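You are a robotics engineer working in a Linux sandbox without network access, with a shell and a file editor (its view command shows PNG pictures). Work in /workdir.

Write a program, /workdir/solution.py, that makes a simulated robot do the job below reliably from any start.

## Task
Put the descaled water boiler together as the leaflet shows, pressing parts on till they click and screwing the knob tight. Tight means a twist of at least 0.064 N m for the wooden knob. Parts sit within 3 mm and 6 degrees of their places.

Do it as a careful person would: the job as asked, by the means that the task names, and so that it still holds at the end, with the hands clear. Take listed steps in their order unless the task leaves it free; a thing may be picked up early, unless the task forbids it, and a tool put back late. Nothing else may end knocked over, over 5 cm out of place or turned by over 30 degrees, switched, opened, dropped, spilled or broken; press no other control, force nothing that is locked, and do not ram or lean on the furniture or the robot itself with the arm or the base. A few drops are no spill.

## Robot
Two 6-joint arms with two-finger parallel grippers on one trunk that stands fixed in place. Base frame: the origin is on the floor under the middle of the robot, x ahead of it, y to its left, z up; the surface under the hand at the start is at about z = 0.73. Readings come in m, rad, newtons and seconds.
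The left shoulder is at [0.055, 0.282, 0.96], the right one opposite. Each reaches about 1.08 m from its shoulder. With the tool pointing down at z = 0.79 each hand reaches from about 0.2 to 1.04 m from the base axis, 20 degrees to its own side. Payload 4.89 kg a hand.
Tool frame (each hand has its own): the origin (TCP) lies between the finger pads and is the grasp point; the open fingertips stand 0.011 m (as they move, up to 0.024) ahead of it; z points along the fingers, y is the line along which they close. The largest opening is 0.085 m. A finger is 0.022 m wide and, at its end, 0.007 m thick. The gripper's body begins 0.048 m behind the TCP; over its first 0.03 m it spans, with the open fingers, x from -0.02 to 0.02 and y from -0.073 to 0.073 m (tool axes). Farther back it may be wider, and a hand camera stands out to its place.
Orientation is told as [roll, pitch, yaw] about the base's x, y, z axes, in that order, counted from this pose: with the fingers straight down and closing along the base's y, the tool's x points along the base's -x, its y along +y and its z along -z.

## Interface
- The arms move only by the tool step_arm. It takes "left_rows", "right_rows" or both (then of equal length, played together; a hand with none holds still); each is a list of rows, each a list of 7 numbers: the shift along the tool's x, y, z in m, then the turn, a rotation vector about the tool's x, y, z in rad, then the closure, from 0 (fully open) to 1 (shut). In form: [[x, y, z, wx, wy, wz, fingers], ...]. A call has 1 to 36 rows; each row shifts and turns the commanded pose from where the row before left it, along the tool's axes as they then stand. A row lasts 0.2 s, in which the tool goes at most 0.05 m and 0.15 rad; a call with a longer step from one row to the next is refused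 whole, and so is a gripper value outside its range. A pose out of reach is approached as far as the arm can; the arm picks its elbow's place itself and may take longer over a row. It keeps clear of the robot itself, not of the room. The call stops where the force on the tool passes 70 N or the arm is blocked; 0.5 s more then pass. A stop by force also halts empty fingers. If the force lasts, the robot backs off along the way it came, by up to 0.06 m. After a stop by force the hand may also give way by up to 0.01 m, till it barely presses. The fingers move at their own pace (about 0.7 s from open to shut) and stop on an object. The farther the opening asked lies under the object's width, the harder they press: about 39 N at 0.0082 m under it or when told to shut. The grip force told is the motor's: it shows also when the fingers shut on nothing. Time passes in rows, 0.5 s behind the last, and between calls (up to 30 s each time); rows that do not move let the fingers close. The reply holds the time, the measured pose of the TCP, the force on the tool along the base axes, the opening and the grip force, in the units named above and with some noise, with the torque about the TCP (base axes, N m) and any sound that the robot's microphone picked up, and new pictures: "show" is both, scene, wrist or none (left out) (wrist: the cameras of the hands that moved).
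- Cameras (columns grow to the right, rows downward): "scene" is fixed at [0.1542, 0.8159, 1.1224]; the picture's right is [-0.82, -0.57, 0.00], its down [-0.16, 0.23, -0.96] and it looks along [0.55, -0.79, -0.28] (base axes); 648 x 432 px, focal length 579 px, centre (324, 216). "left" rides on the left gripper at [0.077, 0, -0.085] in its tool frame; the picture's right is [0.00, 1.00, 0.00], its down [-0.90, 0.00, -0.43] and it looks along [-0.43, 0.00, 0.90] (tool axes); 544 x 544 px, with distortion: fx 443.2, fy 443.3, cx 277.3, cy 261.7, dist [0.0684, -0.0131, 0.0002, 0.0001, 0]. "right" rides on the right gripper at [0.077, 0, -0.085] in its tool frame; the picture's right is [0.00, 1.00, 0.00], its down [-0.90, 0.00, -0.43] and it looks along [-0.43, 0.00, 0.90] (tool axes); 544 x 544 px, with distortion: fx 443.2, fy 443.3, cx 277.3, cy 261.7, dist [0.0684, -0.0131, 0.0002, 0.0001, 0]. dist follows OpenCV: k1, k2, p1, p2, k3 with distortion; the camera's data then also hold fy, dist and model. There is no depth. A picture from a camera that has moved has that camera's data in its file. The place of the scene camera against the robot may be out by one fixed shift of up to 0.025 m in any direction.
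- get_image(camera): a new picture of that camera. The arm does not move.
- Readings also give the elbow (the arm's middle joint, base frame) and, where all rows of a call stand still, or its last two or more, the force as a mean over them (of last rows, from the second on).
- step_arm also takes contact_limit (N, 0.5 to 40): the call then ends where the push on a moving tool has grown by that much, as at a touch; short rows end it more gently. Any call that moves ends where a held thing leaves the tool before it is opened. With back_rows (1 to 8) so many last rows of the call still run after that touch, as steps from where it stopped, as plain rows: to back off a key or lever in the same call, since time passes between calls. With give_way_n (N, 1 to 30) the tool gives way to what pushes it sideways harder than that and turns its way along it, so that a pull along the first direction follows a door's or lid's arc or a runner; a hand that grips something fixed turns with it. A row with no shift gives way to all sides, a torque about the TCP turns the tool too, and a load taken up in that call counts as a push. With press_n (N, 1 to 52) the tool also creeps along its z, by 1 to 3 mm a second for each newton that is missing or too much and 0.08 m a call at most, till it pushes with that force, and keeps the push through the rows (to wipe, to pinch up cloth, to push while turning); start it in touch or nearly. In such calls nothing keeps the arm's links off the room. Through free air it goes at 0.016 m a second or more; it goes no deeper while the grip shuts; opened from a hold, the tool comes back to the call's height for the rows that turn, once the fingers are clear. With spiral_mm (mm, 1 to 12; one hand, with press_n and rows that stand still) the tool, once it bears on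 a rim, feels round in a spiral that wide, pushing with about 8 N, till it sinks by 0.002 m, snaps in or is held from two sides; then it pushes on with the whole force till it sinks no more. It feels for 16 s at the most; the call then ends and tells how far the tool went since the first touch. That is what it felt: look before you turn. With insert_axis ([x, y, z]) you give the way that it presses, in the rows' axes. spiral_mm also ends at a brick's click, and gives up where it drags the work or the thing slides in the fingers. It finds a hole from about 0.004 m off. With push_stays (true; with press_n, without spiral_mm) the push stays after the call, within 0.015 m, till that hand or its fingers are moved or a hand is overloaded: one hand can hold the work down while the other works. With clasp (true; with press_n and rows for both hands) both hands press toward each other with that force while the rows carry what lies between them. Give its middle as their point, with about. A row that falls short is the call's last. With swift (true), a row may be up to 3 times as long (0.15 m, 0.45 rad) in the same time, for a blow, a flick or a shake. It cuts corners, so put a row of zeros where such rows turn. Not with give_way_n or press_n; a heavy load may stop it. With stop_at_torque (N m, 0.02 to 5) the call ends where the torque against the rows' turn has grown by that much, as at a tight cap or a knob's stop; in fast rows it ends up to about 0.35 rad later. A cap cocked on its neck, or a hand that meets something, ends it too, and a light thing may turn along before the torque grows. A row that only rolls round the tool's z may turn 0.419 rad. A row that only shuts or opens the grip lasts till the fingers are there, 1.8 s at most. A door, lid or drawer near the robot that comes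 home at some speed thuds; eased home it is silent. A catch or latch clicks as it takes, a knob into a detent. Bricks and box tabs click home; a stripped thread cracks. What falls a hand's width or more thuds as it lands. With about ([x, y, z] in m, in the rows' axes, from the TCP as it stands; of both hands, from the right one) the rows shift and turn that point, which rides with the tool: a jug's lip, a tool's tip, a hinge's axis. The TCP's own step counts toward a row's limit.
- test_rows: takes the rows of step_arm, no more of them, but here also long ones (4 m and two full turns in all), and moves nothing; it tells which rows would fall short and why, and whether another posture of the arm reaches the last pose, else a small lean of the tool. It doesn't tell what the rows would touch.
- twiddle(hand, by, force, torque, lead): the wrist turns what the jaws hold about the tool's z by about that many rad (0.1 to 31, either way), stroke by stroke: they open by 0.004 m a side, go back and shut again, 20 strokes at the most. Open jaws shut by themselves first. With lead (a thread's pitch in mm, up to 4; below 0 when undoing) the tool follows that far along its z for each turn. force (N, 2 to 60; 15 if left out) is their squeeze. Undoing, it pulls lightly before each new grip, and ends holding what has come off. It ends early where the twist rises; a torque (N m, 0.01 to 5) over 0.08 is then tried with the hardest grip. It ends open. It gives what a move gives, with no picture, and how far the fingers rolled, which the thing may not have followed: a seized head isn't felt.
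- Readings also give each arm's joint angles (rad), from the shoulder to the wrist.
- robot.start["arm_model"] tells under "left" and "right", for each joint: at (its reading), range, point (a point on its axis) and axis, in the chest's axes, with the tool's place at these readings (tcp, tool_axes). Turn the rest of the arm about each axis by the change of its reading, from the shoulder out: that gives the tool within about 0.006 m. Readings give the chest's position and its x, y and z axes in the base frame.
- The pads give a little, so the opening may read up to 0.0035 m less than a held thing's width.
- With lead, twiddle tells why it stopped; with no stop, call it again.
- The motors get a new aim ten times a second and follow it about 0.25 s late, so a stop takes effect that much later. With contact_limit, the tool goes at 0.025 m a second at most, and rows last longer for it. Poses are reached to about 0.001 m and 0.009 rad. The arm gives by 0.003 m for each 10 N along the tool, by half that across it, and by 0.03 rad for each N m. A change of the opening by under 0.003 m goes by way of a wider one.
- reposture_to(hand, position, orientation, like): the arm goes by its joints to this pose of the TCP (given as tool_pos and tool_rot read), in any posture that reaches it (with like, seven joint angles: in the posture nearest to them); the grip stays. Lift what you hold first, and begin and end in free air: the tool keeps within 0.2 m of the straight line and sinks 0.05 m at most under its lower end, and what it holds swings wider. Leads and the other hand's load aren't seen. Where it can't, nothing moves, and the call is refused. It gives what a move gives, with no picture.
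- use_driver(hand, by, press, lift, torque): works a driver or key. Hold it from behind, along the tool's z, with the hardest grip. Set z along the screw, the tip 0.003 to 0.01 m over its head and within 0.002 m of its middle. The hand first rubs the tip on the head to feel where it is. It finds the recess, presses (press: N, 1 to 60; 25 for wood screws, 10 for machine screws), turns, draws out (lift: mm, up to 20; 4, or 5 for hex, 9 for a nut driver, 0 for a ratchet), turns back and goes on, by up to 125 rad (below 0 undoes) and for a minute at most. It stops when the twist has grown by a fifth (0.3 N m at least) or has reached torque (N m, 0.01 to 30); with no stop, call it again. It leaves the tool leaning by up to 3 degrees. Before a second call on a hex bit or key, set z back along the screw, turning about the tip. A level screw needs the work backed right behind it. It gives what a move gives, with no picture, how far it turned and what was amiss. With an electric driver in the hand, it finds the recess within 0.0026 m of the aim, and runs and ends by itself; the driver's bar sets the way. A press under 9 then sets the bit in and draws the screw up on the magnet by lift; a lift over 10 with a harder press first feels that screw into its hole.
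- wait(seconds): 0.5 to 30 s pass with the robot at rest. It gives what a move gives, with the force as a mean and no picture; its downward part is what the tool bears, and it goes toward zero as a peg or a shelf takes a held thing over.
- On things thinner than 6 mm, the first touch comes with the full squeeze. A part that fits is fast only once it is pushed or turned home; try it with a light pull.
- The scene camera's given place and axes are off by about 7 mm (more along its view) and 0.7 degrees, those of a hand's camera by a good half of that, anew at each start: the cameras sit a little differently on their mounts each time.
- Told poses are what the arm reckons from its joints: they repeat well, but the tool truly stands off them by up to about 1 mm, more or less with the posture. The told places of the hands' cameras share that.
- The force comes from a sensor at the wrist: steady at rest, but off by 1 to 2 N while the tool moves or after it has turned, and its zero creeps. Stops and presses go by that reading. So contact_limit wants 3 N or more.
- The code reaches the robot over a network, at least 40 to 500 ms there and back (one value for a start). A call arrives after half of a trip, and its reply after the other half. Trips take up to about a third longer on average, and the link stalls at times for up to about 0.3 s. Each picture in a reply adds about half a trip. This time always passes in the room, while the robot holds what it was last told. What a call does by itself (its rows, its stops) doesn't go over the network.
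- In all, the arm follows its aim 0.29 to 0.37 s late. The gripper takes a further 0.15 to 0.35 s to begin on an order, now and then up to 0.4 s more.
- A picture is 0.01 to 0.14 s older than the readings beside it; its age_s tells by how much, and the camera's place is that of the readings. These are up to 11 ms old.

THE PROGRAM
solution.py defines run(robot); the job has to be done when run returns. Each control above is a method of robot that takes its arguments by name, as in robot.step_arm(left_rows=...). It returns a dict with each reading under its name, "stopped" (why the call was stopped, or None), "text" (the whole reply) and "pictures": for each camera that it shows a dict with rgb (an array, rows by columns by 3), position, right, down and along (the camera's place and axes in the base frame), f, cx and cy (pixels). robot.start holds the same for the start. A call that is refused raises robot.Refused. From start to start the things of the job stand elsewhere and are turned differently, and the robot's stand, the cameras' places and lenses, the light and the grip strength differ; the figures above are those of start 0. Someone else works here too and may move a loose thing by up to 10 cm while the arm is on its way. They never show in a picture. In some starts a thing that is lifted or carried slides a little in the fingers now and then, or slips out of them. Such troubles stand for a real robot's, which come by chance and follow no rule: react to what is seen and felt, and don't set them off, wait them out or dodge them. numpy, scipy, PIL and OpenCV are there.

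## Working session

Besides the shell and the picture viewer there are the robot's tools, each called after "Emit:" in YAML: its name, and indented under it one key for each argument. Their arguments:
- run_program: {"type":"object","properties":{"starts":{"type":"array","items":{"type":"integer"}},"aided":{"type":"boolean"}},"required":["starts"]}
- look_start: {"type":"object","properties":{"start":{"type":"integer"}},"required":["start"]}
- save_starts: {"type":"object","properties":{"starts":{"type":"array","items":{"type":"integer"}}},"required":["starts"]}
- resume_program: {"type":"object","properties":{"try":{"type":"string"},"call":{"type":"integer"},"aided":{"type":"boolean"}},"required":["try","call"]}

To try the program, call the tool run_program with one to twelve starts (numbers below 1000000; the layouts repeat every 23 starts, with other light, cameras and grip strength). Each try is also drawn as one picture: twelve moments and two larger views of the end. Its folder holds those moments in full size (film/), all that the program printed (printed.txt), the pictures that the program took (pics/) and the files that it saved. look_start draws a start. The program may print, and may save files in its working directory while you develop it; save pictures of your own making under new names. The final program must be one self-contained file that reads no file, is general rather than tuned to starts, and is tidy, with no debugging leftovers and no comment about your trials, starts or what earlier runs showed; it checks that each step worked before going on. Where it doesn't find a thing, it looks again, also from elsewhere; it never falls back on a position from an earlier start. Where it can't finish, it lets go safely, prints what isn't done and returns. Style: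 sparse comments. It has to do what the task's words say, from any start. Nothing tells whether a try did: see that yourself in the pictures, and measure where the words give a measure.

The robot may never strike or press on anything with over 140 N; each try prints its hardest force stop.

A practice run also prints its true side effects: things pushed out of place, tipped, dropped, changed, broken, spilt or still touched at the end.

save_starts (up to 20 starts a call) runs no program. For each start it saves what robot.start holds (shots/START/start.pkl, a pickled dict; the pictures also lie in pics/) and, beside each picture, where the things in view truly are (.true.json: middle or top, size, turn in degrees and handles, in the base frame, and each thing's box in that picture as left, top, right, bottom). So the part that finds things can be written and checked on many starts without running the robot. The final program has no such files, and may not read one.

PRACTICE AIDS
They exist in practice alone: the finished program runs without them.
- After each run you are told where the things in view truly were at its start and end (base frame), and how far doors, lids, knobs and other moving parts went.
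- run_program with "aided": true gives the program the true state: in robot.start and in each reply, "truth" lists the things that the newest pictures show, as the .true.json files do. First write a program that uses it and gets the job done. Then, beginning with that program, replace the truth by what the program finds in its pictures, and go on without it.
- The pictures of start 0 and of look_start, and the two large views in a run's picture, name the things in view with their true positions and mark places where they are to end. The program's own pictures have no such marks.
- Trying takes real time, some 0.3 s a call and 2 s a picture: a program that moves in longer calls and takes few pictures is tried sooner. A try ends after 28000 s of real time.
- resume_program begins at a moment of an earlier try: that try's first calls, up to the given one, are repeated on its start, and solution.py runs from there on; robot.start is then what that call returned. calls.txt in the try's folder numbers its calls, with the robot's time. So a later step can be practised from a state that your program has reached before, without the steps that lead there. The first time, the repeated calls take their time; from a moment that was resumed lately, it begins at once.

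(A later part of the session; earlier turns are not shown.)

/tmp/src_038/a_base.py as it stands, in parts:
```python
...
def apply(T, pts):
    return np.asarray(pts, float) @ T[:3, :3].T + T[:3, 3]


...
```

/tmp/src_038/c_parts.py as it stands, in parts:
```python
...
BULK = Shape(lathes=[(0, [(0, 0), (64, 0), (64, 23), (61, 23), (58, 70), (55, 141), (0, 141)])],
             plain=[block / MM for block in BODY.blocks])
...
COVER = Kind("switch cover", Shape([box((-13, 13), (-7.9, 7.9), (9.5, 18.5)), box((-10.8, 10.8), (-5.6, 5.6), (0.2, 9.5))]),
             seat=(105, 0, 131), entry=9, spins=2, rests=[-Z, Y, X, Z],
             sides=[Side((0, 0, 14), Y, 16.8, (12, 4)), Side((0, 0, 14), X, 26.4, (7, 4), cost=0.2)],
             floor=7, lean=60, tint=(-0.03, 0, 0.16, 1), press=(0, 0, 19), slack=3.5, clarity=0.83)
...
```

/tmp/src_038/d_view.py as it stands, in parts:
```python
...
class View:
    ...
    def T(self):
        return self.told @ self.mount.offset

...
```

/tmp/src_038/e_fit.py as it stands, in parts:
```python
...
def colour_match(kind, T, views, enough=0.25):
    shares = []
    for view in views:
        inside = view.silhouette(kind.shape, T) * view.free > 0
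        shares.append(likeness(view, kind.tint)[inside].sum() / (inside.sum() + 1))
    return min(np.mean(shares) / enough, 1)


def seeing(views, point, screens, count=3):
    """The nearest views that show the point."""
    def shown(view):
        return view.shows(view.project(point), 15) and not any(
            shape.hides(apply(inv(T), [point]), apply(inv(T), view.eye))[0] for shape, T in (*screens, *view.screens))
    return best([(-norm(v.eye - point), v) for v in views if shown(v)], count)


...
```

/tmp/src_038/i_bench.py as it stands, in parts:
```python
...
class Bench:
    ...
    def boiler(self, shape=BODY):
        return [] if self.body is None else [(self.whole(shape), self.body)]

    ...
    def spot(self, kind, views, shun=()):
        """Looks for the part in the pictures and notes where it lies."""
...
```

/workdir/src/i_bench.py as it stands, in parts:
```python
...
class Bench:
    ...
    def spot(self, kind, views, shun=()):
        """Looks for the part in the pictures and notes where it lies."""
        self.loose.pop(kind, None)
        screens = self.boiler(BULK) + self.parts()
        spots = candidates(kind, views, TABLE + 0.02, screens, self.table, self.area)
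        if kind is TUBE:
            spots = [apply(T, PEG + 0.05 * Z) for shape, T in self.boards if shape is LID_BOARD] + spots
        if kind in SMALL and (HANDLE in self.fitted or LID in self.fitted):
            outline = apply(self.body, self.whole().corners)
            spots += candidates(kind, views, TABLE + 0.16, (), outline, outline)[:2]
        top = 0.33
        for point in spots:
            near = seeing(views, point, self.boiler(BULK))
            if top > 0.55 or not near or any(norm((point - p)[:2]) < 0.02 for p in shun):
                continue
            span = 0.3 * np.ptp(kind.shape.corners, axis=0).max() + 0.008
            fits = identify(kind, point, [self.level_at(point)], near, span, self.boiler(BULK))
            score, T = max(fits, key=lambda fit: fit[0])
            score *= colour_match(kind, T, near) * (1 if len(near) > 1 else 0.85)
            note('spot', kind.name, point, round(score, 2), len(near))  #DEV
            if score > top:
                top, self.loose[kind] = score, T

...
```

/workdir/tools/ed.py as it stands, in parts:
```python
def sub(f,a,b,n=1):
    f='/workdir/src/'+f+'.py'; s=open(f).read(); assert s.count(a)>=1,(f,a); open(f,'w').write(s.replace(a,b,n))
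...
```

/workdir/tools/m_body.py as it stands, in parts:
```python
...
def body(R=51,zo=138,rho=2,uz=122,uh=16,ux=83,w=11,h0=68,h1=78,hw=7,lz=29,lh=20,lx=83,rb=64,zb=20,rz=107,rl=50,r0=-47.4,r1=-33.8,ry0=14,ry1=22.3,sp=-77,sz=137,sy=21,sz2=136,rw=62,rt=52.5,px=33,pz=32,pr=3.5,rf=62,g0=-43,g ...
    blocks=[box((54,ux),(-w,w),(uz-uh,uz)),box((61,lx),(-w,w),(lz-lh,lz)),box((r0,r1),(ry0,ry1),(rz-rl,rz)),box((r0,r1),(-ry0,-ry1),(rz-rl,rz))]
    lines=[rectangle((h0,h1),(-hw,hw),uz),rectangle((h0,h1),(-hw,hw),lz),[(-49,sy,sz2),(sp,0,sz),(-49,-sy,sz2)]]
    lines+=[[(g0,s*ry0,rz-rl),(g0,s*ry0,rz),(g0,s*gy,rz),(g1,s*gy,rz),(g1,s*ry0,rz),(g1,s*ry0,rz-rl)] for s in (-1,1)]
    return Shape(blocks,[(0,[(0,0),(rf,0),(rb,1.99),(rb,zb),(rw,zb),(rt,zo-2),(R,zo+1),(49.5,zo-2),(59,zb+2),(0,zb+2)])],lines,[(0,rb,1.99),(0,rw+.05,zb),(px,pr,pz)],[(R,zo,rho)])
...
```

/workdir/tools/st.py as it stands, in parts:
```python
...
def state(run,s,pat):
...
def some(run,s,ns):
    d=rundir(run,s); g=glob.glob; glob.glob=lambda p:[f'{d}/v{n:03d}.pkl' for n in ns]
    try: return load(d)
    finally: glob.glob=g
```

```bash
cd /workdir && sed -n 1,420p src/j_job.py
```

```text
# ---------------------------------------------------------------- the job

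HOPS = [r * MM * level(2 * np.pi * i / n) for r, n in ((0, 1), (1.2, 6), (2.4, 10), (3.6, 15)) for i in range(n)]
TIGHT = 0.095


class Job(Bench):
    def listen(self):
        for hand in self.hands:
            hand.sounds = ""

    def snapped(self):
        return any(hand.sounds.rfind("snap") > hand.sounds.rfind("pop") for hand in self.hands)

    def awkwardness(self, body, ground):
        """How unhandy this place of the body is for the parts that are still to go on."""
        handle = apply(body, HANDLE.shape.corners)
        outline = apply(body, self.whole(BULK).corners)
        cost = 12 * ground.intrusion(handle) + 20 * max(0.11 + outside(self.table, apply(body, COVER.seat[:3, 3])), 0)
        for kind, T in self.loose.items():
            bulk = np.vstack([outline, handle]) if KINDS.index(kind) > KINDS.index(HANDLE) else outline
            cost += 80 * max(0.045 - outside(bulk, apply(T, kind.shape.corners)).min(), 0)
            if kind is HANDLE:
                up = np.sign(T[2, 1]) * Y
                tools = [pose((0.128, 0.013 * up[1], 0.09), frame(-up - Z, -up[1] * X))]
            else:
                top, lean = apply(kind.seat, kind.press) + 0.01 * Z, rot(-35 * DEG * Y * (kind is FILTER))
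                tools = [pose(top, lean @ rot(Z * a) @ DOWN) for a in (0, np.pi)]
            cost += min(6, *(strain(hand.arm, body @ tool, ground) + 1.5 * (hand is not self.handiest(T[:3, 3]))
                             for hand in self.hands for tool in tools))
        return cost

    def arrange(self, effort):
        """Slides and turns the body to a handier place if that gains more than the effort."""
        ground = Ground(self.boards + self.parts(), self.far)
        limit = self.awkwardness(self.body, ground) - effort
        note('awkward', round(limit + effort, 2))  #DEV
        if limit < 1:
            return False
        pts = skin([piece / MM for piece in self.whole(BULK).pieces if piece[:, 2].min() < 0.11], 7) + 3 * MM * Z
        shifts = [0 * Z] + [r * level(a) for r in (0.04, 0.09) for a in np.arange(2, 7) * np.pi / 4]
        ways = []
        for shift, turn in itertools.product(shifts, np.arange(-6, 7) * np.pi / 6):
            way = [shifted(self.body, t * shift) @ pose(R=rot(Z * t * turn)) for t in np.linspace(0, 1, 25)]
            if outside(self.table, way[-1][:3, 3]) < -0.1 and all(ground.room(apply(T, pts), ground.near) > 0 for T in way[2:]):
                cost = self.awkwardness(way[-1], ground) + 0.2 * abs(turn) + 6 * norm(shift)
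                if cost < limit:
                    ways.append((-cost, (cost, way)))
        if LID in self.fitted:
            width, pinches = 0.0278, [pose(0.176 * Z, rot(Z * a) @ DOWN) for a in np.arange(8) * np.pi / 4]
        else:
            width, pinches = 0.004, [pose(0.0525 * level(a * DEG) + 0.149 * Z, frame(-Z, s * level(a * DEG)))
                                     for a in (-100, -65, 65, 100) for s in (-1, 1)]
        moves = []
        for (cost, way), hand, pinch in itertools.product(best(ways, 6), self.hands, pinches):
            tools = np.array(way) @ pinch
            cost += max(strain(hand.arm, tool, ground) for tool in tools[::6])
            if cost < np.inf and abs(np.diff(hand.arm.joints(tools)[:, 5])).max() < 1:
                moves.append((-cost, (hand, tools)))
        for hand, tools in best(moves):
            note('arrange', hand.side, show(self.body), show(tools[-1] @ inv(tools[0]) @ self.body))  #DEV
            self.shift_body(hand, tools, width)
        return bool(moves)

    def shift_body(self, hand, tools, width):
        hand.opening, before = width + 0.02, self.body
        self.go(hand, shifted(tools[0], 0.07 * Z))
        if not self.track_body([hand.look()]) or norm((self.body - before)[:3, 3]) > 5 * MM:
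            self.see_body(hand)
            raise Trouble("the body has moved")
        tools = self.body @ inv(before) @ tools
        if hand.move(shifted(tools[0], 0.03 * Z), tools[0], contact_limit=5):
            raise Trouble("the fingers met something at the body")
        hand.fingers(0)
        if abs(hand.gap - width) > 2.5 * MM + 0.05 * width:
            raise Trouble("the fingers missed the body")
        if not hand.move(*(shifted(tool, 0.01 * Z) for tool in tools), step=0.005, turn=0.08, contact_limit=12):
            hand.move(tools[-1], step=0.003)
        moved = hand.T @ inv(tools[0]) @ self.body
        self.body = pose((*moved[:2, 3], TABLE), rot(Z * heading(moved[:3, 0])))
        self.release(hand, Z, 0.02)
        self.see_body(hand)

    def plan(self, kind):
        ground, T = self.ground(kind), self.loose[kind]
        self.snags = []
        if kind is LID and T[2, 2] < 0:
            plan = righting_plan(T, self.hands, ground, ground.open_spots(self.area, self.table))
        else:
            plan = direct_plan(kind, T, self.hands, ground, self.body)
        note('direct', kind.name, round(plan.cost, 2))  #DEV
        if plan.cost > 3:
            detour = detour_plan(kind, T, self.hands, ground, self.body, ground.open_spots(self.area, self.table))
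            note('detour', round(detour.cost, 2), detour.hand and show(detour.goal))  #DEV
            plan = min(plan, detour, key=lambda p: p.cost)
        note('plan', plan.hand and (plan.hand.side, (plan.grip.hold[:3, 3] / MM).round(1), plan.grip.hold[:3, 2].round(2), plan.grip.tool[:3, 2].round(2), plan.grip.tool[:3, 0].round(2)))  #DEV
        return plan

    def pick(self, kind, hand, grip, score):
        hand.opening = grip.width + PLAY
        self.go(hand, shifted(grip.tool, 0.03 * way_out(grip.tool)))
        view = hand.look()
        T = refine(kind.shape, grip.part, [view], (3, 3, 0.01, 0.01, 0.01, 0.01 if kind.round else 1.5), (8, 5, 3, 2))
        note('hover', view.name, round(support(kind.shape, T, [view], self.boiler()), 2), ((T - grip.part)[:2, 3] / MM).round(1))  #DEV
        keep([view], kind.shape, T)  #DEV
        if support(kind.shape, T, [view], self.boiler()) < 0.5 * score:
            raise Trouble(f"the {kind.name} has moved")
        tool = T @ grip.hold
        hand.move(shifted(tool, 0.025 * way_out(tool)), tool, contact_limit=5)
        if hand.T[2, 3] - tool[2, 3] > 2.5 * MM:
            self.snags = [(Shape(plain=finger_blocks(hand.gap)[::3]), shifted(hand.T, -0.03 * Z))]
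            raise Trouble(f"the fingers met something at the {kind.name}")
        hand.fingers(0)
        if abs(hand.gap - grip.width) > 3.5 * MM:
            raise Trouble(f"the fingers missed the {kind.name}")
        off = inv(hand.T) @ tool
        hand.load = Load(kind, pose(off[:3, 3] * (1, 0, 1), rot(rotvec(off) * Y)) @ inv(grip.hold), grip.width, T)
        del self.loose[kind]
        hand.move(shifted(hand.aim, 0.035 * Z), step=0.012)

    def in_hand(self, hand, watcher):
        """Measures how the part sits in the fingers; the other hand's camera shows its lean better. Gives the view."""
        (shape, before), = hand.carried()
        view, at = watcher.look(), hand.T @ pose((0, 0, finger_tip(hand.gap) - 8 * MM))
        if watcher is not hand:
            view.screens += [(Shape(plain=finger_blocks(hand.gap) + palm_blocks()), hand.T), (shape, before)]
        T = held_pose(shape, before, at, view, self.boiler(), watcher is not hand)
        D = inv(at) @ T @ inv(before) @ at  #DEV
        note('in hand' if watcher is hand else 'aside', view.name, round(support(shape, T, [view], self.boiler()), 2), (D[:3, 3] / MM).round(1), (rotvec(D) / DEG).round(1), against_truth(hand.load.kind, T))  #DEV
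        keep([view], shape, T)  #DEV
        hand.load.held = inv(hand.T) @ T
        return view

    def release(self, hand, away, play=PLAY):
        hand.load = None
        hand.fingers(hand.gap + play)
        hand.move(shifted(hand.aim, 0.035 * away), step=0.012)

    def let_down(self, hand):
        """Lowers a part that leans on the lower finger, then tips that finger out from under it."""
        hand.load = None
        for opening in (0.03, 0.055, WIDE):
            hand.fingers(opening)
        tip = apply(hand.aim, (0, -np.sign(hand.aim[2, 1]) * WIDE / 2, finger_tip(WIDE)))
        steep = turned(hand.aim, 0.7 * swing(hand.aim[:3, 2], -Z), tip)
        back = shifted(steep, -0.025 * unit(hand.aim[:3, 2] * (1, 1, 0)))
        hand.move(steep, back, shifted(back, 0.04 * Z), step=0.006, turn=0.07)

    def put_down(self, hand, goal):
        load = hand.load
        self.go(hand, shifted(goal @ inv(load.held), 0.02 * Z))
        self.in_hand(hand, hand)
        tool = goal @ inv(load.held)
        hand.move(shifted(tool, 0.012 * Z))
        hand.move(shifted(tool, -0.003 * Z), step=1.2 * MM, contact_limit=3)
        self.loose[load.kind] = goal
        if stacked(hand.T):
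            self.let_down(hand)
        else:
            self.release(hand, Z)

    def present(self, hand, seat, doubtful):
        """Brings the part to just above its place, checking the body and the grip on the way."""
        load, kind = hand.load, hand.load.kind
        high, low = max(0.16 - apply(seat, kind.shape.corners)[:, 2].min(), kind.entry + 0.03), kind.entry + 0.011

        def tool(aside, up):
            T = self.body @ shifted(seat, (aside, 0, up)) @ inv(load.held)
            if not hand.arm.reaches(T) or stop_short(kind, seat @ inv(load.held), load.width) > kind.slack + 2 * MM:
                raise Trouble(f"the {kind.name} cannot go on as it is held")
            return T

        def look(watcher, enough):
            return self.track_body([self.in_hand(hand, watcher)], enough)

        for _ in range(3):
            watcher = hand
            self.go(hand, tool(kind.aside, high))
            if kind is HANDLE:
                self.in_hand(hand, hand)
                there = not hand.move(tool(kind.aside, high), tool(kind.aside, low), contact_limit=4)
                watcher = self.onlooker(hand) if there else hand
                there = there and look(watcher, 0.2 if watcher is hand else 0.4)
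            else:
                there = look(hand, 0.46)
                if doubtful or not there:
                    there = look(self.onlooker(hand), 0.46) or there
            if there and not hand.move(tool(kind.aside, low), tool(0, low), contact_limit=4) and look(watcher, 0.2):
                return
            self.withdraw(hand)
            doubtful |= there
            if not there:
                self.look_round()
        raise Trouble(f"the {kind.name} cannot be brought to its place")

    def withdraw(self, hand):
        """Takes the held part up and off the boiler."""
        kind = hand.load.kind
        self.park(self.other(hand))
        aside, off, up = (inv(self.body @ kind.seat) @ hand.T @ hand.load.held)[:3, 3]
        if np.hypot(aside, off) < 0.04:
            clear = shifted(hand.aim, max(kind.entry + 0.012 - up, 0) * Z)
            hand.move(clear, shifted(clear, max(kind.aside - aside, 0) * self.body[:3, 0]), step=0.006)

    def insert(self, hand, seat, reach):
        """Feels for the opening in small hops, which do not drag the boiler, and lets the part in."""
        load, kind = hand.load, hand.load.kind
        tool = self.body @ seat @ inv(load.held)
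        short = max(stop_short(kind, seat @ inv(load.held), load.width), MM)
        depth = min(8 * MM, kind.entry / 2, kind.entry - short - MM)
        hops, felt = [aside for aside in HOPS if norm(aside) < reach], []

        def height():
            return hand.T[2, 3] - tool[2, 3]

        def inside():
            return height() < max([kind.entry, *felt]) - depth or self.snapped()

        def hop(aside):
            above = shifted(tool, aside + max(hand.aim[2, 3] - tool[2, 3], max([kind.entry, *felt]) + 2.5 * MM) * Z)
            hand.move(shifted(hand.aim, (above - hand.aim)[2, 3] * Z), above, step=2 * MM)
            hand.move(shifted(tool, aside + short * Z), step=0.8 * MM, contact_limit=3 if kind is KNOB else 5)
            note('probe', (aside[:2] / MM).round(1), ((hand.T - tool)[:3, 3] / MM).round(1), 'short', round(short / MM, 1), hand.sounds)  #DEV
            felt.append(height())
            return felt[-1] < felt[0] - 1.5 * MM if kind is KNOB else inside()

        if kind is KNOB:  # the first touch, off the hole, gives the height of the stud's end
            return any(hop(aside) for aside in [5 * MM * tool[:3, 1], *hops])
        for aside in hops:
            if hop(aside):
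                return True
            if np.ptp(felt) > 1.2 * MM:
                if felt[-1] == min(felt) or not hop(hops[np.argmin(felt)]):
                    hand.move(hand.aim, press_n=6, spiral_mm=2, insert_axis=(-hand.aim[2, :3]).tolist())
                    note('spiral', ((hand.T - tool)[:3, 3] / MM).round(1), hand.sounds)  #DEV
                return inside()
        return False

    def secure(self, hand, seat):
        """Makes sure that the part will stay when it is let go."""
        load, kind = hand.load, hand.load.kind
        if kind is FILTER:  # in the rails it cannot move sideways or toward the boiler's middle
            start, resistance = hand.aim, 0
            for way in np.array([X + Y, X - Y, 0 * X]) @ self.body[:3, :3].T:
                hand.move(*[shifted(start, 2 * MM * way)] * 4, step=1.2 * MM)
                resistance -= hand.force @ way
            note('rails', np.round(resistance, 1))  #DEV
            return resistance > 3.5
        if kind is KNOB:
            room = hand.arm.high[5] - hand.arm.flip[1] * hand.arm.joints(hand.T)[5]
            hand.move(hand.aim @ pose(R=rot(Z * min(room, 2))), press_n=4)
        elif kind in (TUBE, LID) and stop_short(kind, seat @ inv(load.held), load.width) < 0:
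            return self.push(kind, hand, (self.body @ seat @ inv(load.held))[2, 3])
        return True

    def push(self, kind, hand, home):
        """Presses down, harder each time, till the part is in; the tool is then at about the height home."""
        for force in (8, 20, 38):
            if self.snapped() or hand.T[2, 3] < home - 3 * MM:
                break
            hand.move(shifted(hand.aim, (home - hand.aim[2, 3] - (2 + 0.5 * force) * MM) * Z), step=1.2 * MM, contact_limit=force)
            note('push', force, round((hand.T[2, 3] - home) / MM, 1), hand.sounds)  #DEV
            if kind is FILTER and hand.stopped and abs(hand.T[2, 3] - home) < 1.5 * MM:  # it has no catch
                return True
        return self.snapped()

    def come_over(self, kind, top):
        """Brings a hand over a part that stands in its place; gives the hand and its pose at top in the body's frame."""
        ground = self.ground()
        hand, tool = min(((hand, pose(top, rot(Z * a) @ DOWN)) for hand in self.hands for a in (0, np.pi)),
                         key=lambda way: strain(way[0].arm, self.body @ way[1], ground) + norm((way[0].T - self.body)[:3, 3]))
        hand.opening = 0.04
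        self.go(hand, shifted(self.body @ tool, (kind.entry + 0.025) * Z))
        self.check_body(kind, hand)
        return hand, tool

    def check_body(self, kind, hand):
        view = hand.look()
        view.screens.append((kind.shape, self.body @ kind.seat))
        if not self.track_body([view], 0.4):
            self.back_off()
            self.look_round()
            raise Trouble("the body has moved")
        T = refine(kind.shape, self.body @ kind.seat, [view], (0.2, 0.2, 5, 0.5, 0.5, 0.5), (12, 8, 5, 3, 2), self.boiler())  #DEV
        note('sits', view.name, round(support(kind.shape, T, [view], self.boiler()), 2), ((inv(self.body @ kind.seat) @ T)[:3, 3] / MM).round(1), against_truth(kind, T))  #DEV
        keep([view], kind.shape, T, self.boiler())  #DEV

    def press(self, kind):
        """Presses a part home with the shut fingertips."""
        hand, tool = self.come_over(kind, apply(kind.seat, kind.press) + finger_tip(0) * Z)
        tool = self.body @ tool
        hand.fingers(0)
        hand.move(shifted(tool, (kind.entry + 5 * MM) * Z), shifted(tool, 5 * MM * Z), contact_limit=4)
        done = self.push(kind, hand, tool[2, 3])
        hand.move(shifted(hand.aim, 0.04 * Z))
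        return done

    def twist(self, hand):
        """Turns the knob a little further and gives the twist that this takes."""
        hand.fingers(0)
        held = []
        for _ in range(3):
            hand.move(hand.aim @ pose(R=rot(Z * 0.025)), turn=0.025)
            held.append(hand.torque[2])
        free = []
        for _ in range(3):
            hand.fingers(0.04)
            free.append(hand.torque[2])
        note('twist', held, free, hand.sounds)  #DEV
        return np.mean(held) - np.mean(free)

    def screw(self):
        hand, tool = self.come_over(KNOB, (0.172 + finger_tip(0.03)) * Z)
        rolled = 0
        while rolled < 70:
            goal = pose((self.body @ tool)[:3, 3], rot(swing(hand.aim[:3, 2], -Z)) @ hand.aim[:3, :3])
            if hand.move(shifted(goal, (hand.aim - goal)[2, 3] * Z), goal, contact_limit=4):
                break
            hand.read(reply := self.robot.twiddle(hand=hand.side, by=12.5, lead=0.9, force=15, torque=0.08))
            note('twiddle', (hand.T[:3, 3] - self.body[:3, 3]) / MM, hand.stopped, hand.reply.get('fingers rolled'), hand.sounds)  #DEV
            hand.aim, rolled = hand.T, rolled + max(abs(reply["fingers rolled"]), 3)
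            if "nothing" in hand.stopped:
                break
            for _ in range(8 if hand.stopped else 0):
                twist = self.twist(hand)
                if twist > TIGHT:
                    self.release(hand, Z)
                    return True
                if twist < 0.03:
                    break
            self.check_body(KNOB, hand)
        return False

    def put_on(self, hand, seat):
        """Sets the held part into its place and lets go; gives whether it is home already."""
        kind = hand.load.kind
        for doubtful, reach in ((False, 3 * MM), (True, 4 * MM)):
            self.present(hand, seat, doubtful)
            self.listen()
            if self.insert(hand, seat, reach) and self.secure(hand, seat):
                self.standing = kind
                self.release(hand, -hand.T[:3, 2])
                return kind is not KNOB and self.snapped()
            self.withdraw(hand)
        raise Trouble(f"the {kind.name} does not go in")

    def fetch(self, kind):
        """Brings a loose part a step nearer to its place; gives whether it is home."""
        self.listen()
        score = self.see_part(kind)
        plan, aboard = self.plan(kind), self.aboard(kind)
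        if plan.cost > 4 and not aboard and self.arrange(1 if plan.cost > 12 else 2):
            return False
        if plan.hand is None:
            off = inv(self.body @ kind.seat) @ self.loose[kind]
            if not aboard or norm(off[:2, 3]) > 4 * MM or off[2, 2] < 0.95:
                raise Trouble(f"there is no way to take the {kind.name}")
            self.standing = kind
            del self.loose[kind]
            return False
        plan.hand.arm.tried.append(plan.grip.tool)
        self.pick(kind, plan.hand, plan.grip, score)
        return (self.put_on if plan.direct else self.put_down)(plan.hand, plan.goal)

    def attempt(self, kind):
        home = self.standing is None and self.fetch(kind)
        if self.standing and not home:
            home = self.screw() if kind is KNOB else self.press(kind)
        placed, self.standing = self.standing, None
        if home:
            self.fitted.append(kind)
            for hand in self.hands:
                hand.arm.tried = []
        elif placed:
            raise Trouble(f"the {kind.name} did not go home")

    def back_off(self):
        """Lays down what is held and lifts the hands."""
        for hand in self.hands:
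            if hand.load:
                with contextlib.suppress(Trouble, self.robot.Refused):
                    self.withdraw(hand)
                    self.put_down(hand, hand.load.origin)
            if hand.T[2, 3] < 0.95 or hand.load:
                self.release(hand, way_out(hand.T))

    def persist(self, step, done, tries):
        for _ in range(tries):
            try:
                step()
                if done():
                    return
            except (Trouble, ValueError, self.robot.Refused) as trouble:
                print(f"trying again: {trouble}")
                note('TROUBLE', trouble)  #DEV
                self.back_off()
        raise Lost("too many tries")


def run(robot):
    job = Job(robot)
    try:
        job.persist(job.first_look, lambda: True, 3)
        with contextlib.suppress(Lost):
            job.persist(lambda: job.arrange(2), lambda: True, 3)
        for kind in KINDS:
            job.persist(lambda: job.attempt(kind), lambda: kind in job.fitted, 10)
    except Lost as reason:
        print(f"giving up: {reason}; not fitted:", ", ".join(kind.name for kind in KINDS if kind not in job.fitted))
        note('LOST', reason)  #DEV
        job.back_off()
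    with contextlib.suppress(Lost):
        job.persist(lambda: job.park(*job.hands), lambda: True, 2)
    verdict(job)  #DEV
```

```bash
cd /workdir && cat src/e_fit.py && cat tools/st.py && cat tools/ed.py
```

```text
# ---------------------------------------------------------------- fitting shapes to pictures

UNITS = np.repeat([MM, DEG], 3)
FLAT = (10, 10, 0.01, 0.01, 0.01, 10)
LEVEL = (5, 5, 2, 0.01, 0.01, 10)
LOOSE = (5, 5, 2, 4, 4, 10)
PROPPED = (5, 5, 4, 6, 6, 10)


def edge_terms(view, shape, T, reach, others=()):
    """World points on the shape's edges, pixels per metre across them, their offsets and how clear they are."""
    pts, uv, normals = view.edges_of(shape, T, others)
    world = apply(T, pts)
    rate = ((view.project(world + 0.1 * MM * np.eye(3)[:, None]) - uv) * normals).sum(-1).T / (0.1 * MM)
    return (world, rate, *view.find_edges(uv, normals, reach))


def leverage(world, rate, at):
    return np.hstack([rate @ at[:3, :3], np.cross(world - at[:3, 3], rate) @ at[:3, :3]]) * UNITS


def nudge(x):
    return pose(x[:3] * MM, rot(x[3:] * DEG))


def robust_step(J, offsets, clear, reach, spread, gone):
    prior, x = 1 / np.array(spread, float) ** 2, np.zeros(len(gone))
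    for scale in (0.6, 0.4, 0.3):
        w = clear / (1 + ((offsets - J @ x) / (scale * reach)) ** 2)
        x = np.linalg.solve(J.T @ (J * w[:, None]) + np.diag(prior), J.T @ (w * offsets) - prior * gone)
    return x


def refine(shape, T, views, spread, reaches=(5, 3, 2, 1.5), others=(), at=None):
    """The pose near T that fits the edges best; spread (mm, degrees) is how free it is along and about the axes of at."""
    at = pose(apply(T, shape.middle)) if at is None else at
    gone = np.zeros(6)
    for reach in reaches:
        world, rate, offsets, clear = map(np.concatenate, zip(*(edge_terms(v, shape, T, reach, others) for v in views)))
        x = robust_step(leverage(world, rate, at), offsets, clear / (1 + len(clear) / (80 * len(views))), reach, spread, gone)
        gone += x
        T = at @ nudge(x) @ inv(at) @ T
    return T


def calibrate(views, body=None, reaches=(8, 5, 3, 2, 1.5)):
    """Fits the camera's mount to the finger pads and, along with its pose, to the body."""
    mount, gone = views[0].mount, np.r_[np.zeros(6), views[0].mount.offset[:3, 3] / MM, rotvec(views[0].mount.offset) / DEG]
    for reach in reaches:
        terms = []
        for view in views:
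            view.screens = []
            world, rate, offsets, clear = edge_terms(view, pad_shape(view.gap), view.tool, reach)
            terms.append((np.hstack([np.zeros((len(world), 6)), -leverage(world, rate, view.T)]), offsets, clear))
            view.between_fingers(view.tool, view.gap)
            if body is not None:
                world, rate, offsets, clear = edge_terms(view, BODY, body, reach)
                terms.append((np.hstack([leverage(world, rate, body), -leverage(world, rate, view.T)]), offsets, clear))
        x = robust_step(*map(np.concatenate, zip(*terms)), reach, (10, 10, 0.2, 0.03, 0.03, 10, 2, 2, 2, 0.1, 0.1, 0.1), gone)
        gone += x
        mount.offset = mount.offset @ nudge(x[6:])
        body = None if body is None else body @ nudge(x[:6])
    return body


def support(shape, T, views, others=()):
    """The share of the shape's edges that the pictures show."""
    _, _, offsets, clear = map(np.concatenate, zip(*(edge_terms(v, shape, T, 2, others) for v in views)))
    return (clear * np.exp(-(offsets / 1.3) ** 2)).sum() / (len(clear) + 10)


def scan(shape, T, views, span, step, others=(), axes=(X, Y)):
    """The best shift of a placed shape along two axes within span, and its score."""
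    line = np.arange(-round(span / step), round(span / step) + 1) * step
    shifts = box(line, line, [0])[:, :2] @ np.array(axes)
    total, count = np.zeros(len(shifts)), 8
    for view in views:
        pts, _, normals = view.edges_of(shape, T, others)
        if len(pts):
            skip = len(pts) // 70 + 1
            world, normals = apply(T, pts[::skip]), normals[::skip]
            slack = int(np.clip(round(0.7 * step * view.focal[0] / norm(world[0] - view.eye)), 1, 8))
            uv = np.clip(np.rint(view.project(world + shifts[:, None])), 0, view.size - 1).astype(int)
            turn = np.rint(heading(normals.T) * 8 / np.pi).astype(int) % 8
            total += skip * view.ridges(slack)[turn, uv[..., 1], uv[..., 0]].sum(1) / 255
            count += skip * len(world)
    return total.max() / count, shifted(T, shifts[total.argmax()])


def best(scored, n=1):
    return [item for _, item in sorted(scored, key=lambda pair: -pair[0])[:n]]


def find_mount(views):
    """Finds where the camera sits from the finger pads, which all its pictures show alike."""
    view = views[0]
    still = View({**view.picture, "rgb": np.median([v.rgb for v in views], 0)}, Mount())
    still.told, pads, axes = view.told, pad_shape(view.gap), view.told[:3, :3].T
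    tries = [scan(pads, shifted(view.tool, depth * MM * axes[2]), [still], 0.015, 0.5 * MM, axes=axes[:2])
             for depth in range(-22, 23)]
    fits = [refine(pads, T, [still], (2, 2, 2, 0.3, 0.3, 0.3), at=view.told) for T in best(tries, 6)]
    T, = best([(support(pads, T, [still]), T) for T in fits])
    note('pads', round(support(pads, T, [still]), 2))  #DEV
    view.mount.offset = inv(view.told) @ view.tool @ inv(T) @ view.told
    calibrate(views, reaches=(3, 2, 1.5))


def resting(kind, down, yaw, xy, z):
    T = pose(R=rot(Z * yaw) @ rot(swing(down, -Z)))
    return shifted(T, [*(xy[:2] - apply(T, kind.shape.middle)[:2]), z - apply(T, kind.shape.corners)[:, 2].min()])


def identify(kind, xy, levels, views, span, others=()):
    """Tries every way the part can lie near xy; gives the best supported poses with their support."""
    fits = []
    for down in kind.rests:
        turns = 1 if kind.round and abs(down[2]) > 0.99 else 36 if kind is HANDLE else 18
        tries = [scan(kind.shape, resting(kind, down, 2 * np.pi * i / turns, xy, z), views, span, max(2 * MM, span / 9), others)
                 for i in range(turns) for z in levels]
        for T in best(tries, 4):
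            T = refine(kind.shape, T, views, FLAT, (8, 5, 4), others)
            for spread, doubt in ((LEVEL, 0), (LOOSE, 0.06)):
                fit = refine(kind.shape, T, views, spread, (6, 4, 3, 2, 1.5), others)
                fits.append((support(kind.shape, fit, views, others) - doubt, fit))
    return fits + propped(kind.shape, *best(fits), views, others)


def propped(shape, T, views, others, lean=9):
    """Fits that lean from T, as across an edge."""
    fits = []
    for a in np.arange(6) * np.pi / 3:
        _, fit = scan(shape, turned(T, lean * DEG * level(a), apply(T, shape.middle)), views, 4 * MM, MM, others)
        fit = refine(shape, fit, views, PROPPED, (8, 6, 4, 3, 2, 1.5), others)
        fits.append((support(shape, fit, views, others) - 0.1, fit))
    return fits


def askew(shape, fits, views, others):
    """Fits that lean further and further from the best of the given ones."""
    found = propped(shape, *best(fits), views, others, 24)
    for lean in (14, 6):
        found += propped(shape, *best(found), views, others, lean)
    return found


def held_pose(shape, T, at, view, others, aside):
    """The pose of a part pinched at at, where it may have slid down from T; a view from aside also shows a swing."""
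    fits = []
    for slide, angle in itertools.product((0, 2.5 * MM, 5 * MM, 8 * MM), range(-12, 13, 3) if aside else [0]):
        start = shifted(turned(T, angle * DEG * at[:3, 1], at[:3, 3]), -slide * Z)
        if aside:
            fit = refine(shape, start, [view], (1.5, 1, 1.5, 0.3, 3, 0.3), (12, 9, 6, 4, 3, 2, 1.5), others, at)
            moved = inv(at) @ fit @ inv(T) @ at
            doubt = 12 * norm(moved[:3, 3]) + 0.25 * norm(rotvec(moved))
        else:
            spread, doubt = ((1, 0.3, 1, 0.2, 1.5, 0.3), 0.14 + 8 * slide) if slide else ((1, 0.3, 0.4, 0.2, 0.7, 0.3), 0)
            fit = refine(shape, start, [view], spread, (6, 4, 3, 2, 1.5), others, at)
        fits.append((support(shape, fit, [view], others) - doubt, fit))
    return best(fits)[0]


def near_seat(kind, seat, views, others):
    """Fits of a part that has come down on its seat or beside it."""
    span = 0.055 if kind is LID else 0.02
    tries = [scan(kind.shape, shifted(seat, up * Z), views, span, 1.5 * MM, others) for up in np.linspace(0, kind.entry, 7)]
    places = [refine(kind.shape, T, views, LOOSE, (6, 4, 3, 2, 1.5), others) for T in best(tries, 3)]
    fits = [(support(kind.shape, T, views, others), T) for T in places]
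    return fits + propped(kind.shape, *best(fits), views, others)


# ---------------------------------------------------------------- finding things

def likeness(view, tint):
    """For each pixel, how well it matches a tint."""
    red, blue, leeway, lighter = tint
    rgb = cv2.blur(view.rgb, (3, 3))
    r, g, b = np.log(rgb.astype(np.float32) + 5).transpose(2, 0, 1)
    like = np.exp(-((r - g - red) ** 2 + (b - g - blue) ** 2) / leeway ** 2)
    if lighter > 0:
        like *= np.clip((b - np.log(cv2.medianBlur(rgb[..., 2], 151) + np.float32(5))) / 0.3, 0, 1)
    if lighter < 0:
        like *= np.clip((np.percentile(g, 75) - g - 0.6) / 0.5, 0, 1)
    return like


def table_map(views, images, z, screens, step=3 * MM):
    """Points at height z and the mean of what the images show there (nan where unseen)."""
    pts = np.dstack(np.meshgrid(np.arange(0.25, 1.05, step), np.arange(-0.7, 0.7, step), z, indexing="ij"))
    total, count = np.zeros((2, *pts.shape[:2]))
    for view, image in zip(views, images):
        free = view.free.copy()
        for screen in screens:
            free[view.silhouette(*screen) > 0] = 0
        uv = view.project(pts)
        seen = view.shows(uv) & (sample(free, uv) > 0)
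        total += sample(image, uv) * seen
        count += seen
    return pts, total / np.where(count > 0, count + 0.2, np.nan)


def peaks(pts, values, apart, count):
    top = (values == ndimage.maximum_filter(values, 2 * int(apart) + 1)) & (values > 0.015)
    return best(zip(values[top], pts[top]), count)


def outside(polygon, pts):
    """How far the points lie outside the convex hull of the polygon's corners, seen from above."""
    sides = ConvexHull(polygon[:, :2]).equations
    return (pts[..., :2] @ sides[:, :2].T + sides[:, 2]).max(-1)


def find_table(views):
    pts, like = table_map(views, [likeness(v, (0.09, -0.33, 0.2, 0)) for v in views], TABLE, (), 6 * MM)
    patches, _ = ndimage.label(ndimage.binary_opening(like > 0.4, iterations=2))
    return pts[patches == np.bincount(patches[patches > 0]).argmax()]


def candidates(kind, views, z, screens, area, likely):
    """Spots of the part's colour and size within area, those near the likely region first."""
    pts, like = table_map(views, [likeness(v, kind.tint) for v in views], z, screens)
    like, cells = np.nan_to_num(like) * (outside(np.vstack([area, likely]), pts) < 0.04), kind.size / (3 * MM)
    blobs = ndimage.gaussian_filter(like, 0.35 * cells) - 1.3 * ndimage.gaussian_filter(like, 1.2 * cells)
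    return peaks(pts, blobs * np.interp(outside(likely, pts), (0.03, 0.15), (1, 0.4)), cells, 8)


def colour_match(kind, T, views, enough=0.25):
    shares = []
    for view in views:
        inside = view.silhouette(kind.shape, T) * view.free > 0
        shares.append(likeness(view, kind.tint)[inside].sum() / (inside.sum() + 1))
    return min(np.mean(shares) / enough, 1)


def seeing(views, point, screens, count=3):
    """The nearest views that show the point."""
    def shown(view):
        return view.shows(view.project(point), 15) and not any(
            shape.hides(apply(inv(T), [point]), apply(inv(T), view.eye))[0] for shape, T in (*screens, *view.screens))
    return best([(-norm(v.eye - point), v) for v in views if shown(v)], count)


def find_boards(views, screens):
    bluish = [np.clip(2 * likeness(v, (-0.1, 0.02, 0.25, 0)), 0, 1) * 2 - 1 for v in views]
    pts, like = table_map(views, bluish, BOARD_TOP, screens, 5 * MM)
    like, grid = np.float32(np.nan_to_num(like)), box(*[np.arange(-44, 45) * 5] * 2, [0])
    yaws, scores = np.arange(-44, 45, 2) * DEG, []
    for yaw in yaws:
        beyond = (abs(grid @ rot(Z * yaw))[:, :2] - (135, 145)).max(1).reshape(89, 89)
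        kernel = -np.clip(beyond / 4, -1, 1) * (abs(beyond) < 20)
        scores.append(cv2.filter2D(like, -1, kernel / abs(kernel).sum()))
    spots = np.dstack([pts[..., :2], yaws[np.argmax(scores, 0)]])
    boards = []
    for x, y, yaw in peaks(spots, np.max(scores, 0), 50, 2):
        near = seeing(views, np.array([x, y, BOARD_TOP]), (), 4)
        T = refine(HANDLE_BOARD, pose((x, y, TABLE), rot(Z * yaw)), near, FLAT, (12, 8, 5, 3), screens)
        ways = [(shape, T @ pose(R=rot(Z * a))) for shape in (LID_BOARD, HANDLE_BOARD) for a in (0, np.pi)]
        boards += best([(support(*way, near, screens), way) for way in ways])
    return boards


def place_body(shape, T, views):
    """Finds the body's turn about an axis near T's; gives its support and pose."""
    tries = [scan(shape, T @ pose(R=rot(Z * a * DEG)), views, 2 * MM, 2 * MM) for a in range(0, 360, 4)]
    fits = [refine(shape, T, views, FLAT) for T in best(tries, 3)]
    return max(((support(shape, T, views), T) for T in fits), key=lambda pair: pair[0])


def find_body(shape, views):
    """Looks all over the table for the boiler's round outline, then for its turn."""
    found = []
    for point in box(np.arange(0.44, 0.96, 0.08), np.arange(-0.28, 0.3, 0.08), [TABLE]):
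        near = best([(-norm(v.project(point + 0.1 * Z) - v.size / 2), v) for v in views], 3)
        score, T = scan(ROUND, pose(point), near, 0.04, 4 * MM)
        found.append((score, (T, near)))
    fits = [place_body(shape, refine(ROUND, T, near, FLAT, (6, 4)), near) for T, near in best(found, 3)]
    return max(fits, key=lambda pair: pair[0])
"""load a pickled job state offline"""
from L import *
import L, io, sys, types
L.note=lambda *a:print(*a)
for n in ('keep','log_move'): setattr(L,n,lambda *a,**k:None)
L.against_truth=lambda *a:''
class R:
    Refused=KeyError
def state(run,s,pat):
    f=sorted(glob.glob(rundir(run,s)+f'/state_*{pat}*.pk'))[0]
    g=dict(vars(L),robot=R(),views=[],reply=None)
    u=pickle.Unpickler(open(f,'rb')); u.persistent_load=g.__getitem__
    job,extra=u.load()
    for a,v in (('snags',[]),('standing',None)):
        if not hasattr(job,a): setattr(job,a,v)
    for h in job.hands: h.arm.low[[1,4]]=-0.55,0.5; h.arm.high[[0,4]]=1.0,2.52; h.arm.tried=[]
    return job,extra
def kept(run,s,view,name):
    return [T for j,n,T,o in pickle.load(open(rundir(run,s)+'/kept.pk','rb')) if j==view and name in n][0]
def some(run,s,ns):
    d=rundir(run,s); g=glob.glob; glob.glob=lambda p:[f'{d}/v{n:03d}.pkl' for n in ns]
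    try: return load(d)
    finally: glob.glob=g
def sub(f,a,b,n=1):
    f='/workdir/src/'+f+'.py'; s=open(f).read(); assert s.count(a)>=1,(f,a); open(f,'w').write(s.replace(a,b,n))
def fn(f,name,new):
    """replace a function or method whole"""
    import ast
    f='/workdir/src/'+f+'.py'; s=open(f).read(); L=s.split('\n')
    ns=[n for n in ast.walk(ast.parse(s)) if isinstance(n,(ast.FunctionDef,ast.ClassDef)) and n.name==name and n.col_offset<=4]
    assert len(ns)==1,(name,len(ns)); n=ns[0]
    a=min([n.lineno]+[d.lineno for d in n.decorator_list])
    new=new.strip('\n').split('\n') if new.strip() else []
    open(f,'w').write('\n'.join(L[:a-1]+new+L[n.end_lineno+(0 if new else 1 if n.col_offset else 2):]))
```

```bash
cd /workdir && ./lg 40 163 0 130 | cut -c1-220 | head -60; cat final.sh build.sh res.sh; cat dev/rec.py
```

```text
0 pads 0.85
0 pads 0.8
0 boards ['[ 0.6672 -0.1555  0.73  ] 0.5', '[0.6816 0.3785 0.73  ] 10.2'] body 0.61 [0.742  0.1007 0.73  ] 86.5
56    mv l 5  [0.3993 0.5396 1.0801] err [-0.7 -0.4  0.1] 2 F [ 0. -0. -0.] gap 85.3  
59    mv r 11  [0.7164 0.081  0.9754] err [0.2 0.  0.3] 4 F [-1.  1. -0.] gap 85.3  
63    mv r 17  [0.7167 0.081  0.9753] err [0.5 0.  0.2] 7 F [ 1.  4. -3.] gap 85.3  
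70    mv r 31  [0.7168 0.081  0.9752] err [0.6 0.  0.1] 2 F [-3. -4.  2.] gap 85.3  
70 body 18 0.61 [1.4 1.4] 0.0
77    mv r 27  [ 0.4003 -0.5393  1.0809] err [0.3 0.7 0.9] 4 F [-0. -0.  0.] gap 85.3  
82    mv l 21  [0.7445 0.1029 0.9795] err [ 1.   0.8 -0.4] 9 F [-3. -0.  0.] gap 85.3  
86    mv l 17  [0.7444 0.1036 0.98  ] err [0.9 1.5 0.1] 4 F [-9. -1.  0.] gap 85.3  
94    mv l 31  [0.7442 0.1033 0.9804] err [0.7 1.2 0.5] 3 F [ 6.  1. -0.] gap 85.3  
94 body 21 0.6 [-0.4 -1.1] -0.0
94 awkward 12.88
100    mv l 21  [0.6317 0.5203 0.8252] err [ 1.1  0.6 -0.4] 2 F [8. 1. 0.] gap 85.3  
104    mv l 17  [0.6316 0.5204 0.8253] err [ 1.   0.7 -0.3] 4 F [ 1. -0.  0.] gap 85.3  
104 close scale filter 24 [(0.68, 0.2), (0.65, 0.2)] 1 [0.6558 0.4959 0.7394] [135.4  77.5  -1.4] 
104 direct scale filter 1.86
104 plan ('left', array([-8.9,  0. , 66.7]), array([ 0.71,  0.  , -0.71]), array([ 0.39, -0.37, -0.84]), array([-0.59,  0.6 , -0.54]))
110    mv l 10  [0.6115 0.5404 0.7918] err [ 0.8  0.3 -0.7] 2 F [-3. -3.  1.] gap 45.4  
110 hover 26 0.59 [-0.3  0.2]
112    mv l 4 5 [0.6108 0.5404 0.7628] err [ 0.1 -0.2  0.3] 6 F [ 0.  0. -0.] gap 45.4  
114    mv l 1  [0.6108 0.5403 0.7627] err [ 0.1 -0.2  0.1] 3 F [ 0.  0. -0.] gap 36.0  
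115    mv l 3  [0.6107 0.5405 0.7976] err [-0.1  0.1 -0. ] 7 F [ 0. -1. -0.] gap 36.0  
120    mv l 23  [0.7402 0.0526 0.9565] err [ 0.  -0.  -0.6] 6 F [-2.  5. -4.] gap 36.0  
120 in hand 27 0.53 [-0.4 -0.2 -0.1] [ 0.1 -0.8 -0.2] 
120 body 27 0.63 [-0.2 -0.5] 0.0
123    mv l 5 4 [0.7401 0.0524 0.916 ] err [-0.1  0.  -0.2] 5 F [-0.  0.  0.] gap 36.0  
123 in hand 28 0.5 [-0.  -0.1  0. ] [ 0.  -0.2 -0.1] 
123 body 28 0.63 [0.  0.5] 0.0
125    mv l 2  [0.7401 0.0524 0.9158] err [-0.2 -0.4 -0.3] 5 F [0. 0. 0.] gap 36.0  
#!/bin/bash
cd /workdir; cat src/*.py | grep -v '#DEV$' > solution.py
#!/bin/bash
cd /workdir; cat src/*.py "$@" > solution.py
#!/bin/bash
# res.sh RUN START CALL experiment.py : builds a solution that goes on from a marked state
cd /workdir; f=$(ls $(printf "runs/%03d_start%s/state_%03d_" $1 $2 $3)*.pk | head -1); echo $f
python3 -c "
import sys,base64,zlib
print('STATE =', repr(base64.b64encode(zlib.compress(open('$f','rb').read())).decode())); print('_calls[0] =', $3)" > /tmp/state.py
./build.sh dev/rec.py /tmp/state.py $4

import pickle, time
np.set_printoptions(precision=4, suppress=True, linewidth=200, legacy='1.25')
NM = dict(zip(KINDS, ['scale filter', 'steam tube', 'water boiler handle', 'switch cover', 'lamp lens', 'water boiler lid', 'wooden knob']))
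_look = Hand.look
_n = [0]; _truth = {}; _t = [0.0]; _log = []; _kept = []
def look(self):
    v = _look(self)
    picture, truth = v.picture, _last[0].get('truth')
    _truth.update({t['name']: t for t in truth or []})
    d = dict(picture); d['rgb'] = cv2.imencode('.png', d['rgb'])[1]
    pickle.dump(dict(pic=d, side=self.side, tool=self.T, gap=self.gap, camera=self.camera, offset=self.mount.offset, truth=truth), open(f'v{_n[0]:03d}.pkl', 'wb'))
    v.name = _n[0]; _n[0] += 1
    return v
Hand.look = look
def note(*a):
    if not _log: _log.append(open('log.txt', 'w'))
    print(f'{_t[0]:.0f}', *a, file=_log[0], flush=True)
def show(T): return f"{T[:3,3]} {Rotation.from_matrix(T[:3,:3]).as_euler('ZYZ',degrees=True).round(1) if T[2,2] < 0.9999 else round(heading(T[:3,0]) / DEG, 1)}"
def log_move(h, target, rows, options):
    _t[0] = h.reply['time_s']
    note('   mv', h.side[0], len(rows), options.get('contact_limit', ''), h.T[:3, 3], 'err', ((h.T - target)[:3, 3] / MM).round(1), round(1000 * norm(rotvec(inv(target) @ h.T))), 'F', h.force.round(0), 'gap', round(h.gap / MM, 1), h.stopped[11:75], h.reply.get('heard') or '')
def against_truth(kind, T):
    t = _truth.get(NM[kind])
    return '' if t is None else f"TRUTH {((apply(T, kind.shape.middle) - t['centre']) / MM).round(1)} tilt {np.arccos(np.clip(T[2, 2], -1, 1)) / DEG:.1f}/{t['tilt']}"
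def keep(views, shape, T, others=()):
    name = next((k.name for k in KINDS if k.shape is shape), 'body')
    _kept.extend((v.name, name, T, v.mount.offset) for v in views)
    pickle.dump(_kept, open('kept.pk', 'wb'))
def verdict(job):
    print('fitted', len(job.fitted), 'pics', _n[0], 'cpu', round(time.process_time()))
def after(job, hand, kind):
    pass
import io, base64, zlib
_calls = [0]; _last = [{}]
class Counted:
    def __init__(self, robot): self._r = robot
    def __getattr__(self, name):
        a = getattr(self._r, name)
        if name in ('start', 'Refused'): return a
        def call(**kw):
            _calls[0] += 1
            _last[0] = a(**kw)
            return _last[0]
        return call
def _globals(): return {k: v for k, v in globals().items() if isinstance(v, (Kind, Shape)) or (isinstance(v, type) and v.__module__ == __name__)}
def mark(job, tag, *extra):
    ids = {id(v): k for k, v in _globals().items()}; ids[id(job.robot)] = 'robot'; ids[id(job.views)] = 'views'
    for h in job.hands: ids[id(h.reply)] = 'reply'
    with open(f'state_{_calls[0]:03d}_{tag}.pk', 'wb') as f:
        p = pickle.Pickler(f); p.persistent_id = lambda o: ids.get(id(o)); p.dump((job, extra))
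def unmark(robot, text):
    g = dict(_globals(), robot=Counted(robot), views=[], reply=robot.start)
    u = pickle.Unpickler(io.BytesIO(zlib.decompress(base64.b64decode(text)))); u.persistent_load = g.__getitem__
    return u.load()
_run, _attempt, _insert = run, Job.attempt, Job.insert
def run(robot): _run(Counted(robot))
def attempt(self, kind):
    mark(self, 'attempt_' + kind.name.split()[-1], kind); return _attempt(self, kind)
def insert(self, hand, seat, reach=0.003):
    mark(self, 'insert_' + hand.load.kind.name.split()[-1], hand, seat); return _insert(self, hand, seat, reach)
Job.attempt, Job.insert = attempt, insert
```

```bash
cd /workdir && cp -r src /tmp/src_040 && cat > /tmp/e1.py <<'E'
from ed import *
sub('i_bench','''            score *= colour_match(kind, T, near) * (1 if len(near) > 1 else 0.85)
''','''            witnesses = len(seeing(near, apply(T, kind.shape.middle), self.boiler(BULK)))
            score *= colour_match(kind, T, near) * (0.55, 0.8, 1, 1)[witnesses]
''')
sub('i_bench',"round(score, 2), len(near))  #DEV","round(score, 2), len(near), witnesses)  #DEV")
E
./py /tmp/e1.py; cat > /tmp/t1.py <<'E'
from st import *
job,_=state(40,163,'attempt_filter'); V=some(40,163,range(18))
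print({k.name:T[:3,3].round(3) for k,T in job.loose.items()}, job.body[:3,3])
job.spot(COVER,V); print(job.loose.get(COVER))
E
./py /tmp/t1.py; ls tools; cat lg sm
```

```text
{'scale filter': array([0.655, 0.496, 0.738]), 'steam tube': array([0.629, 0.277, 0.738]), 'lid': array([0.794, 0.452, 0.737]), 'handle': array([ 0.574, -0.004,  0.751]), 'knob': array([0.69 , 0.34 , 0.737]), 'lamp lens': array([ 0.799, -0.27 ,  0.739]), 'switch cover': array([0.811, 0.128, 0.738])} [0.7431 0.1009 0.7306]
spot switch cover [ 0.784 -0.115  0.75 ] 0.54 3 3
spot switch cover [0.85  0.005 0.75 ] 0.3 3 3
spot switch cover [0.832 0.176 0.75 ] 0.47 3 3
spot switch cover [0.832 0.125 0.75 ] 0.16 1 0
spot switch cover [0.475 0.512 0.75 ] 0.3 2 2
spot switch cover [0.475 0.485 0.75 ] 0.12 2 1
spot switch cover [0.613 0.614 0.75 ] 0.04 2 2
spot switch cover [0.709 0.617 0.75 ] 0.07 3 3
[[ 0.6704 -0.742  -0.      0.7761]
 [ 0.742   0.6704  0.     -0.1143]
 [ 0.     -0.      1.      0.7385]
 [ 0.      0.      0.      1.    ]]
L.py
ba.py
ed.py
ih.py
lint.py
m_b2.py
m_body.py
m_hand.py
m_pad.py
m_parts.py
mc.py
meas.py
mont.py
ortho.py
ov.py
st.py
t1.py
t10.py
t11.py
t12.py
t2.py
t3.py
t4.py
t5.py
t6.py
t7.py
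t8.py
t9.py
tr.py
u.py
vw.py
#!/bin/bash
# lg RUN START [from to] : overview, or everything between two times
f=$(printf "/workdir/runs/%03d_start%s/log.txt" $1 $2)
if [ -z "$3" ]; then grep -v "  mv\| spot " $f | cut -c1-${W:-170}; else awk -v a=$3 -v b=$4 '$1>=a && $1<=b' $f | grep -v " spot " | cut -c1-${W:-150}; fi
#!/bin/bash
for d in $(printf "/workdir/runs/%03d_start*" $1); do s=${d##*start}; echo -n "$s $(./lg $1 $s | grep rails | cut -d' ' -f3 | tr '\n' ' ') "; ./lg $1 $s | grep "probe\|spiral\|TROUBLE\|push\|twist\|plan\|boards\| close " | awk '{printf "%s ", $2}' | sed 's/probe /./g; s/plan/|/g; s/close /c/g'; echo; done
```

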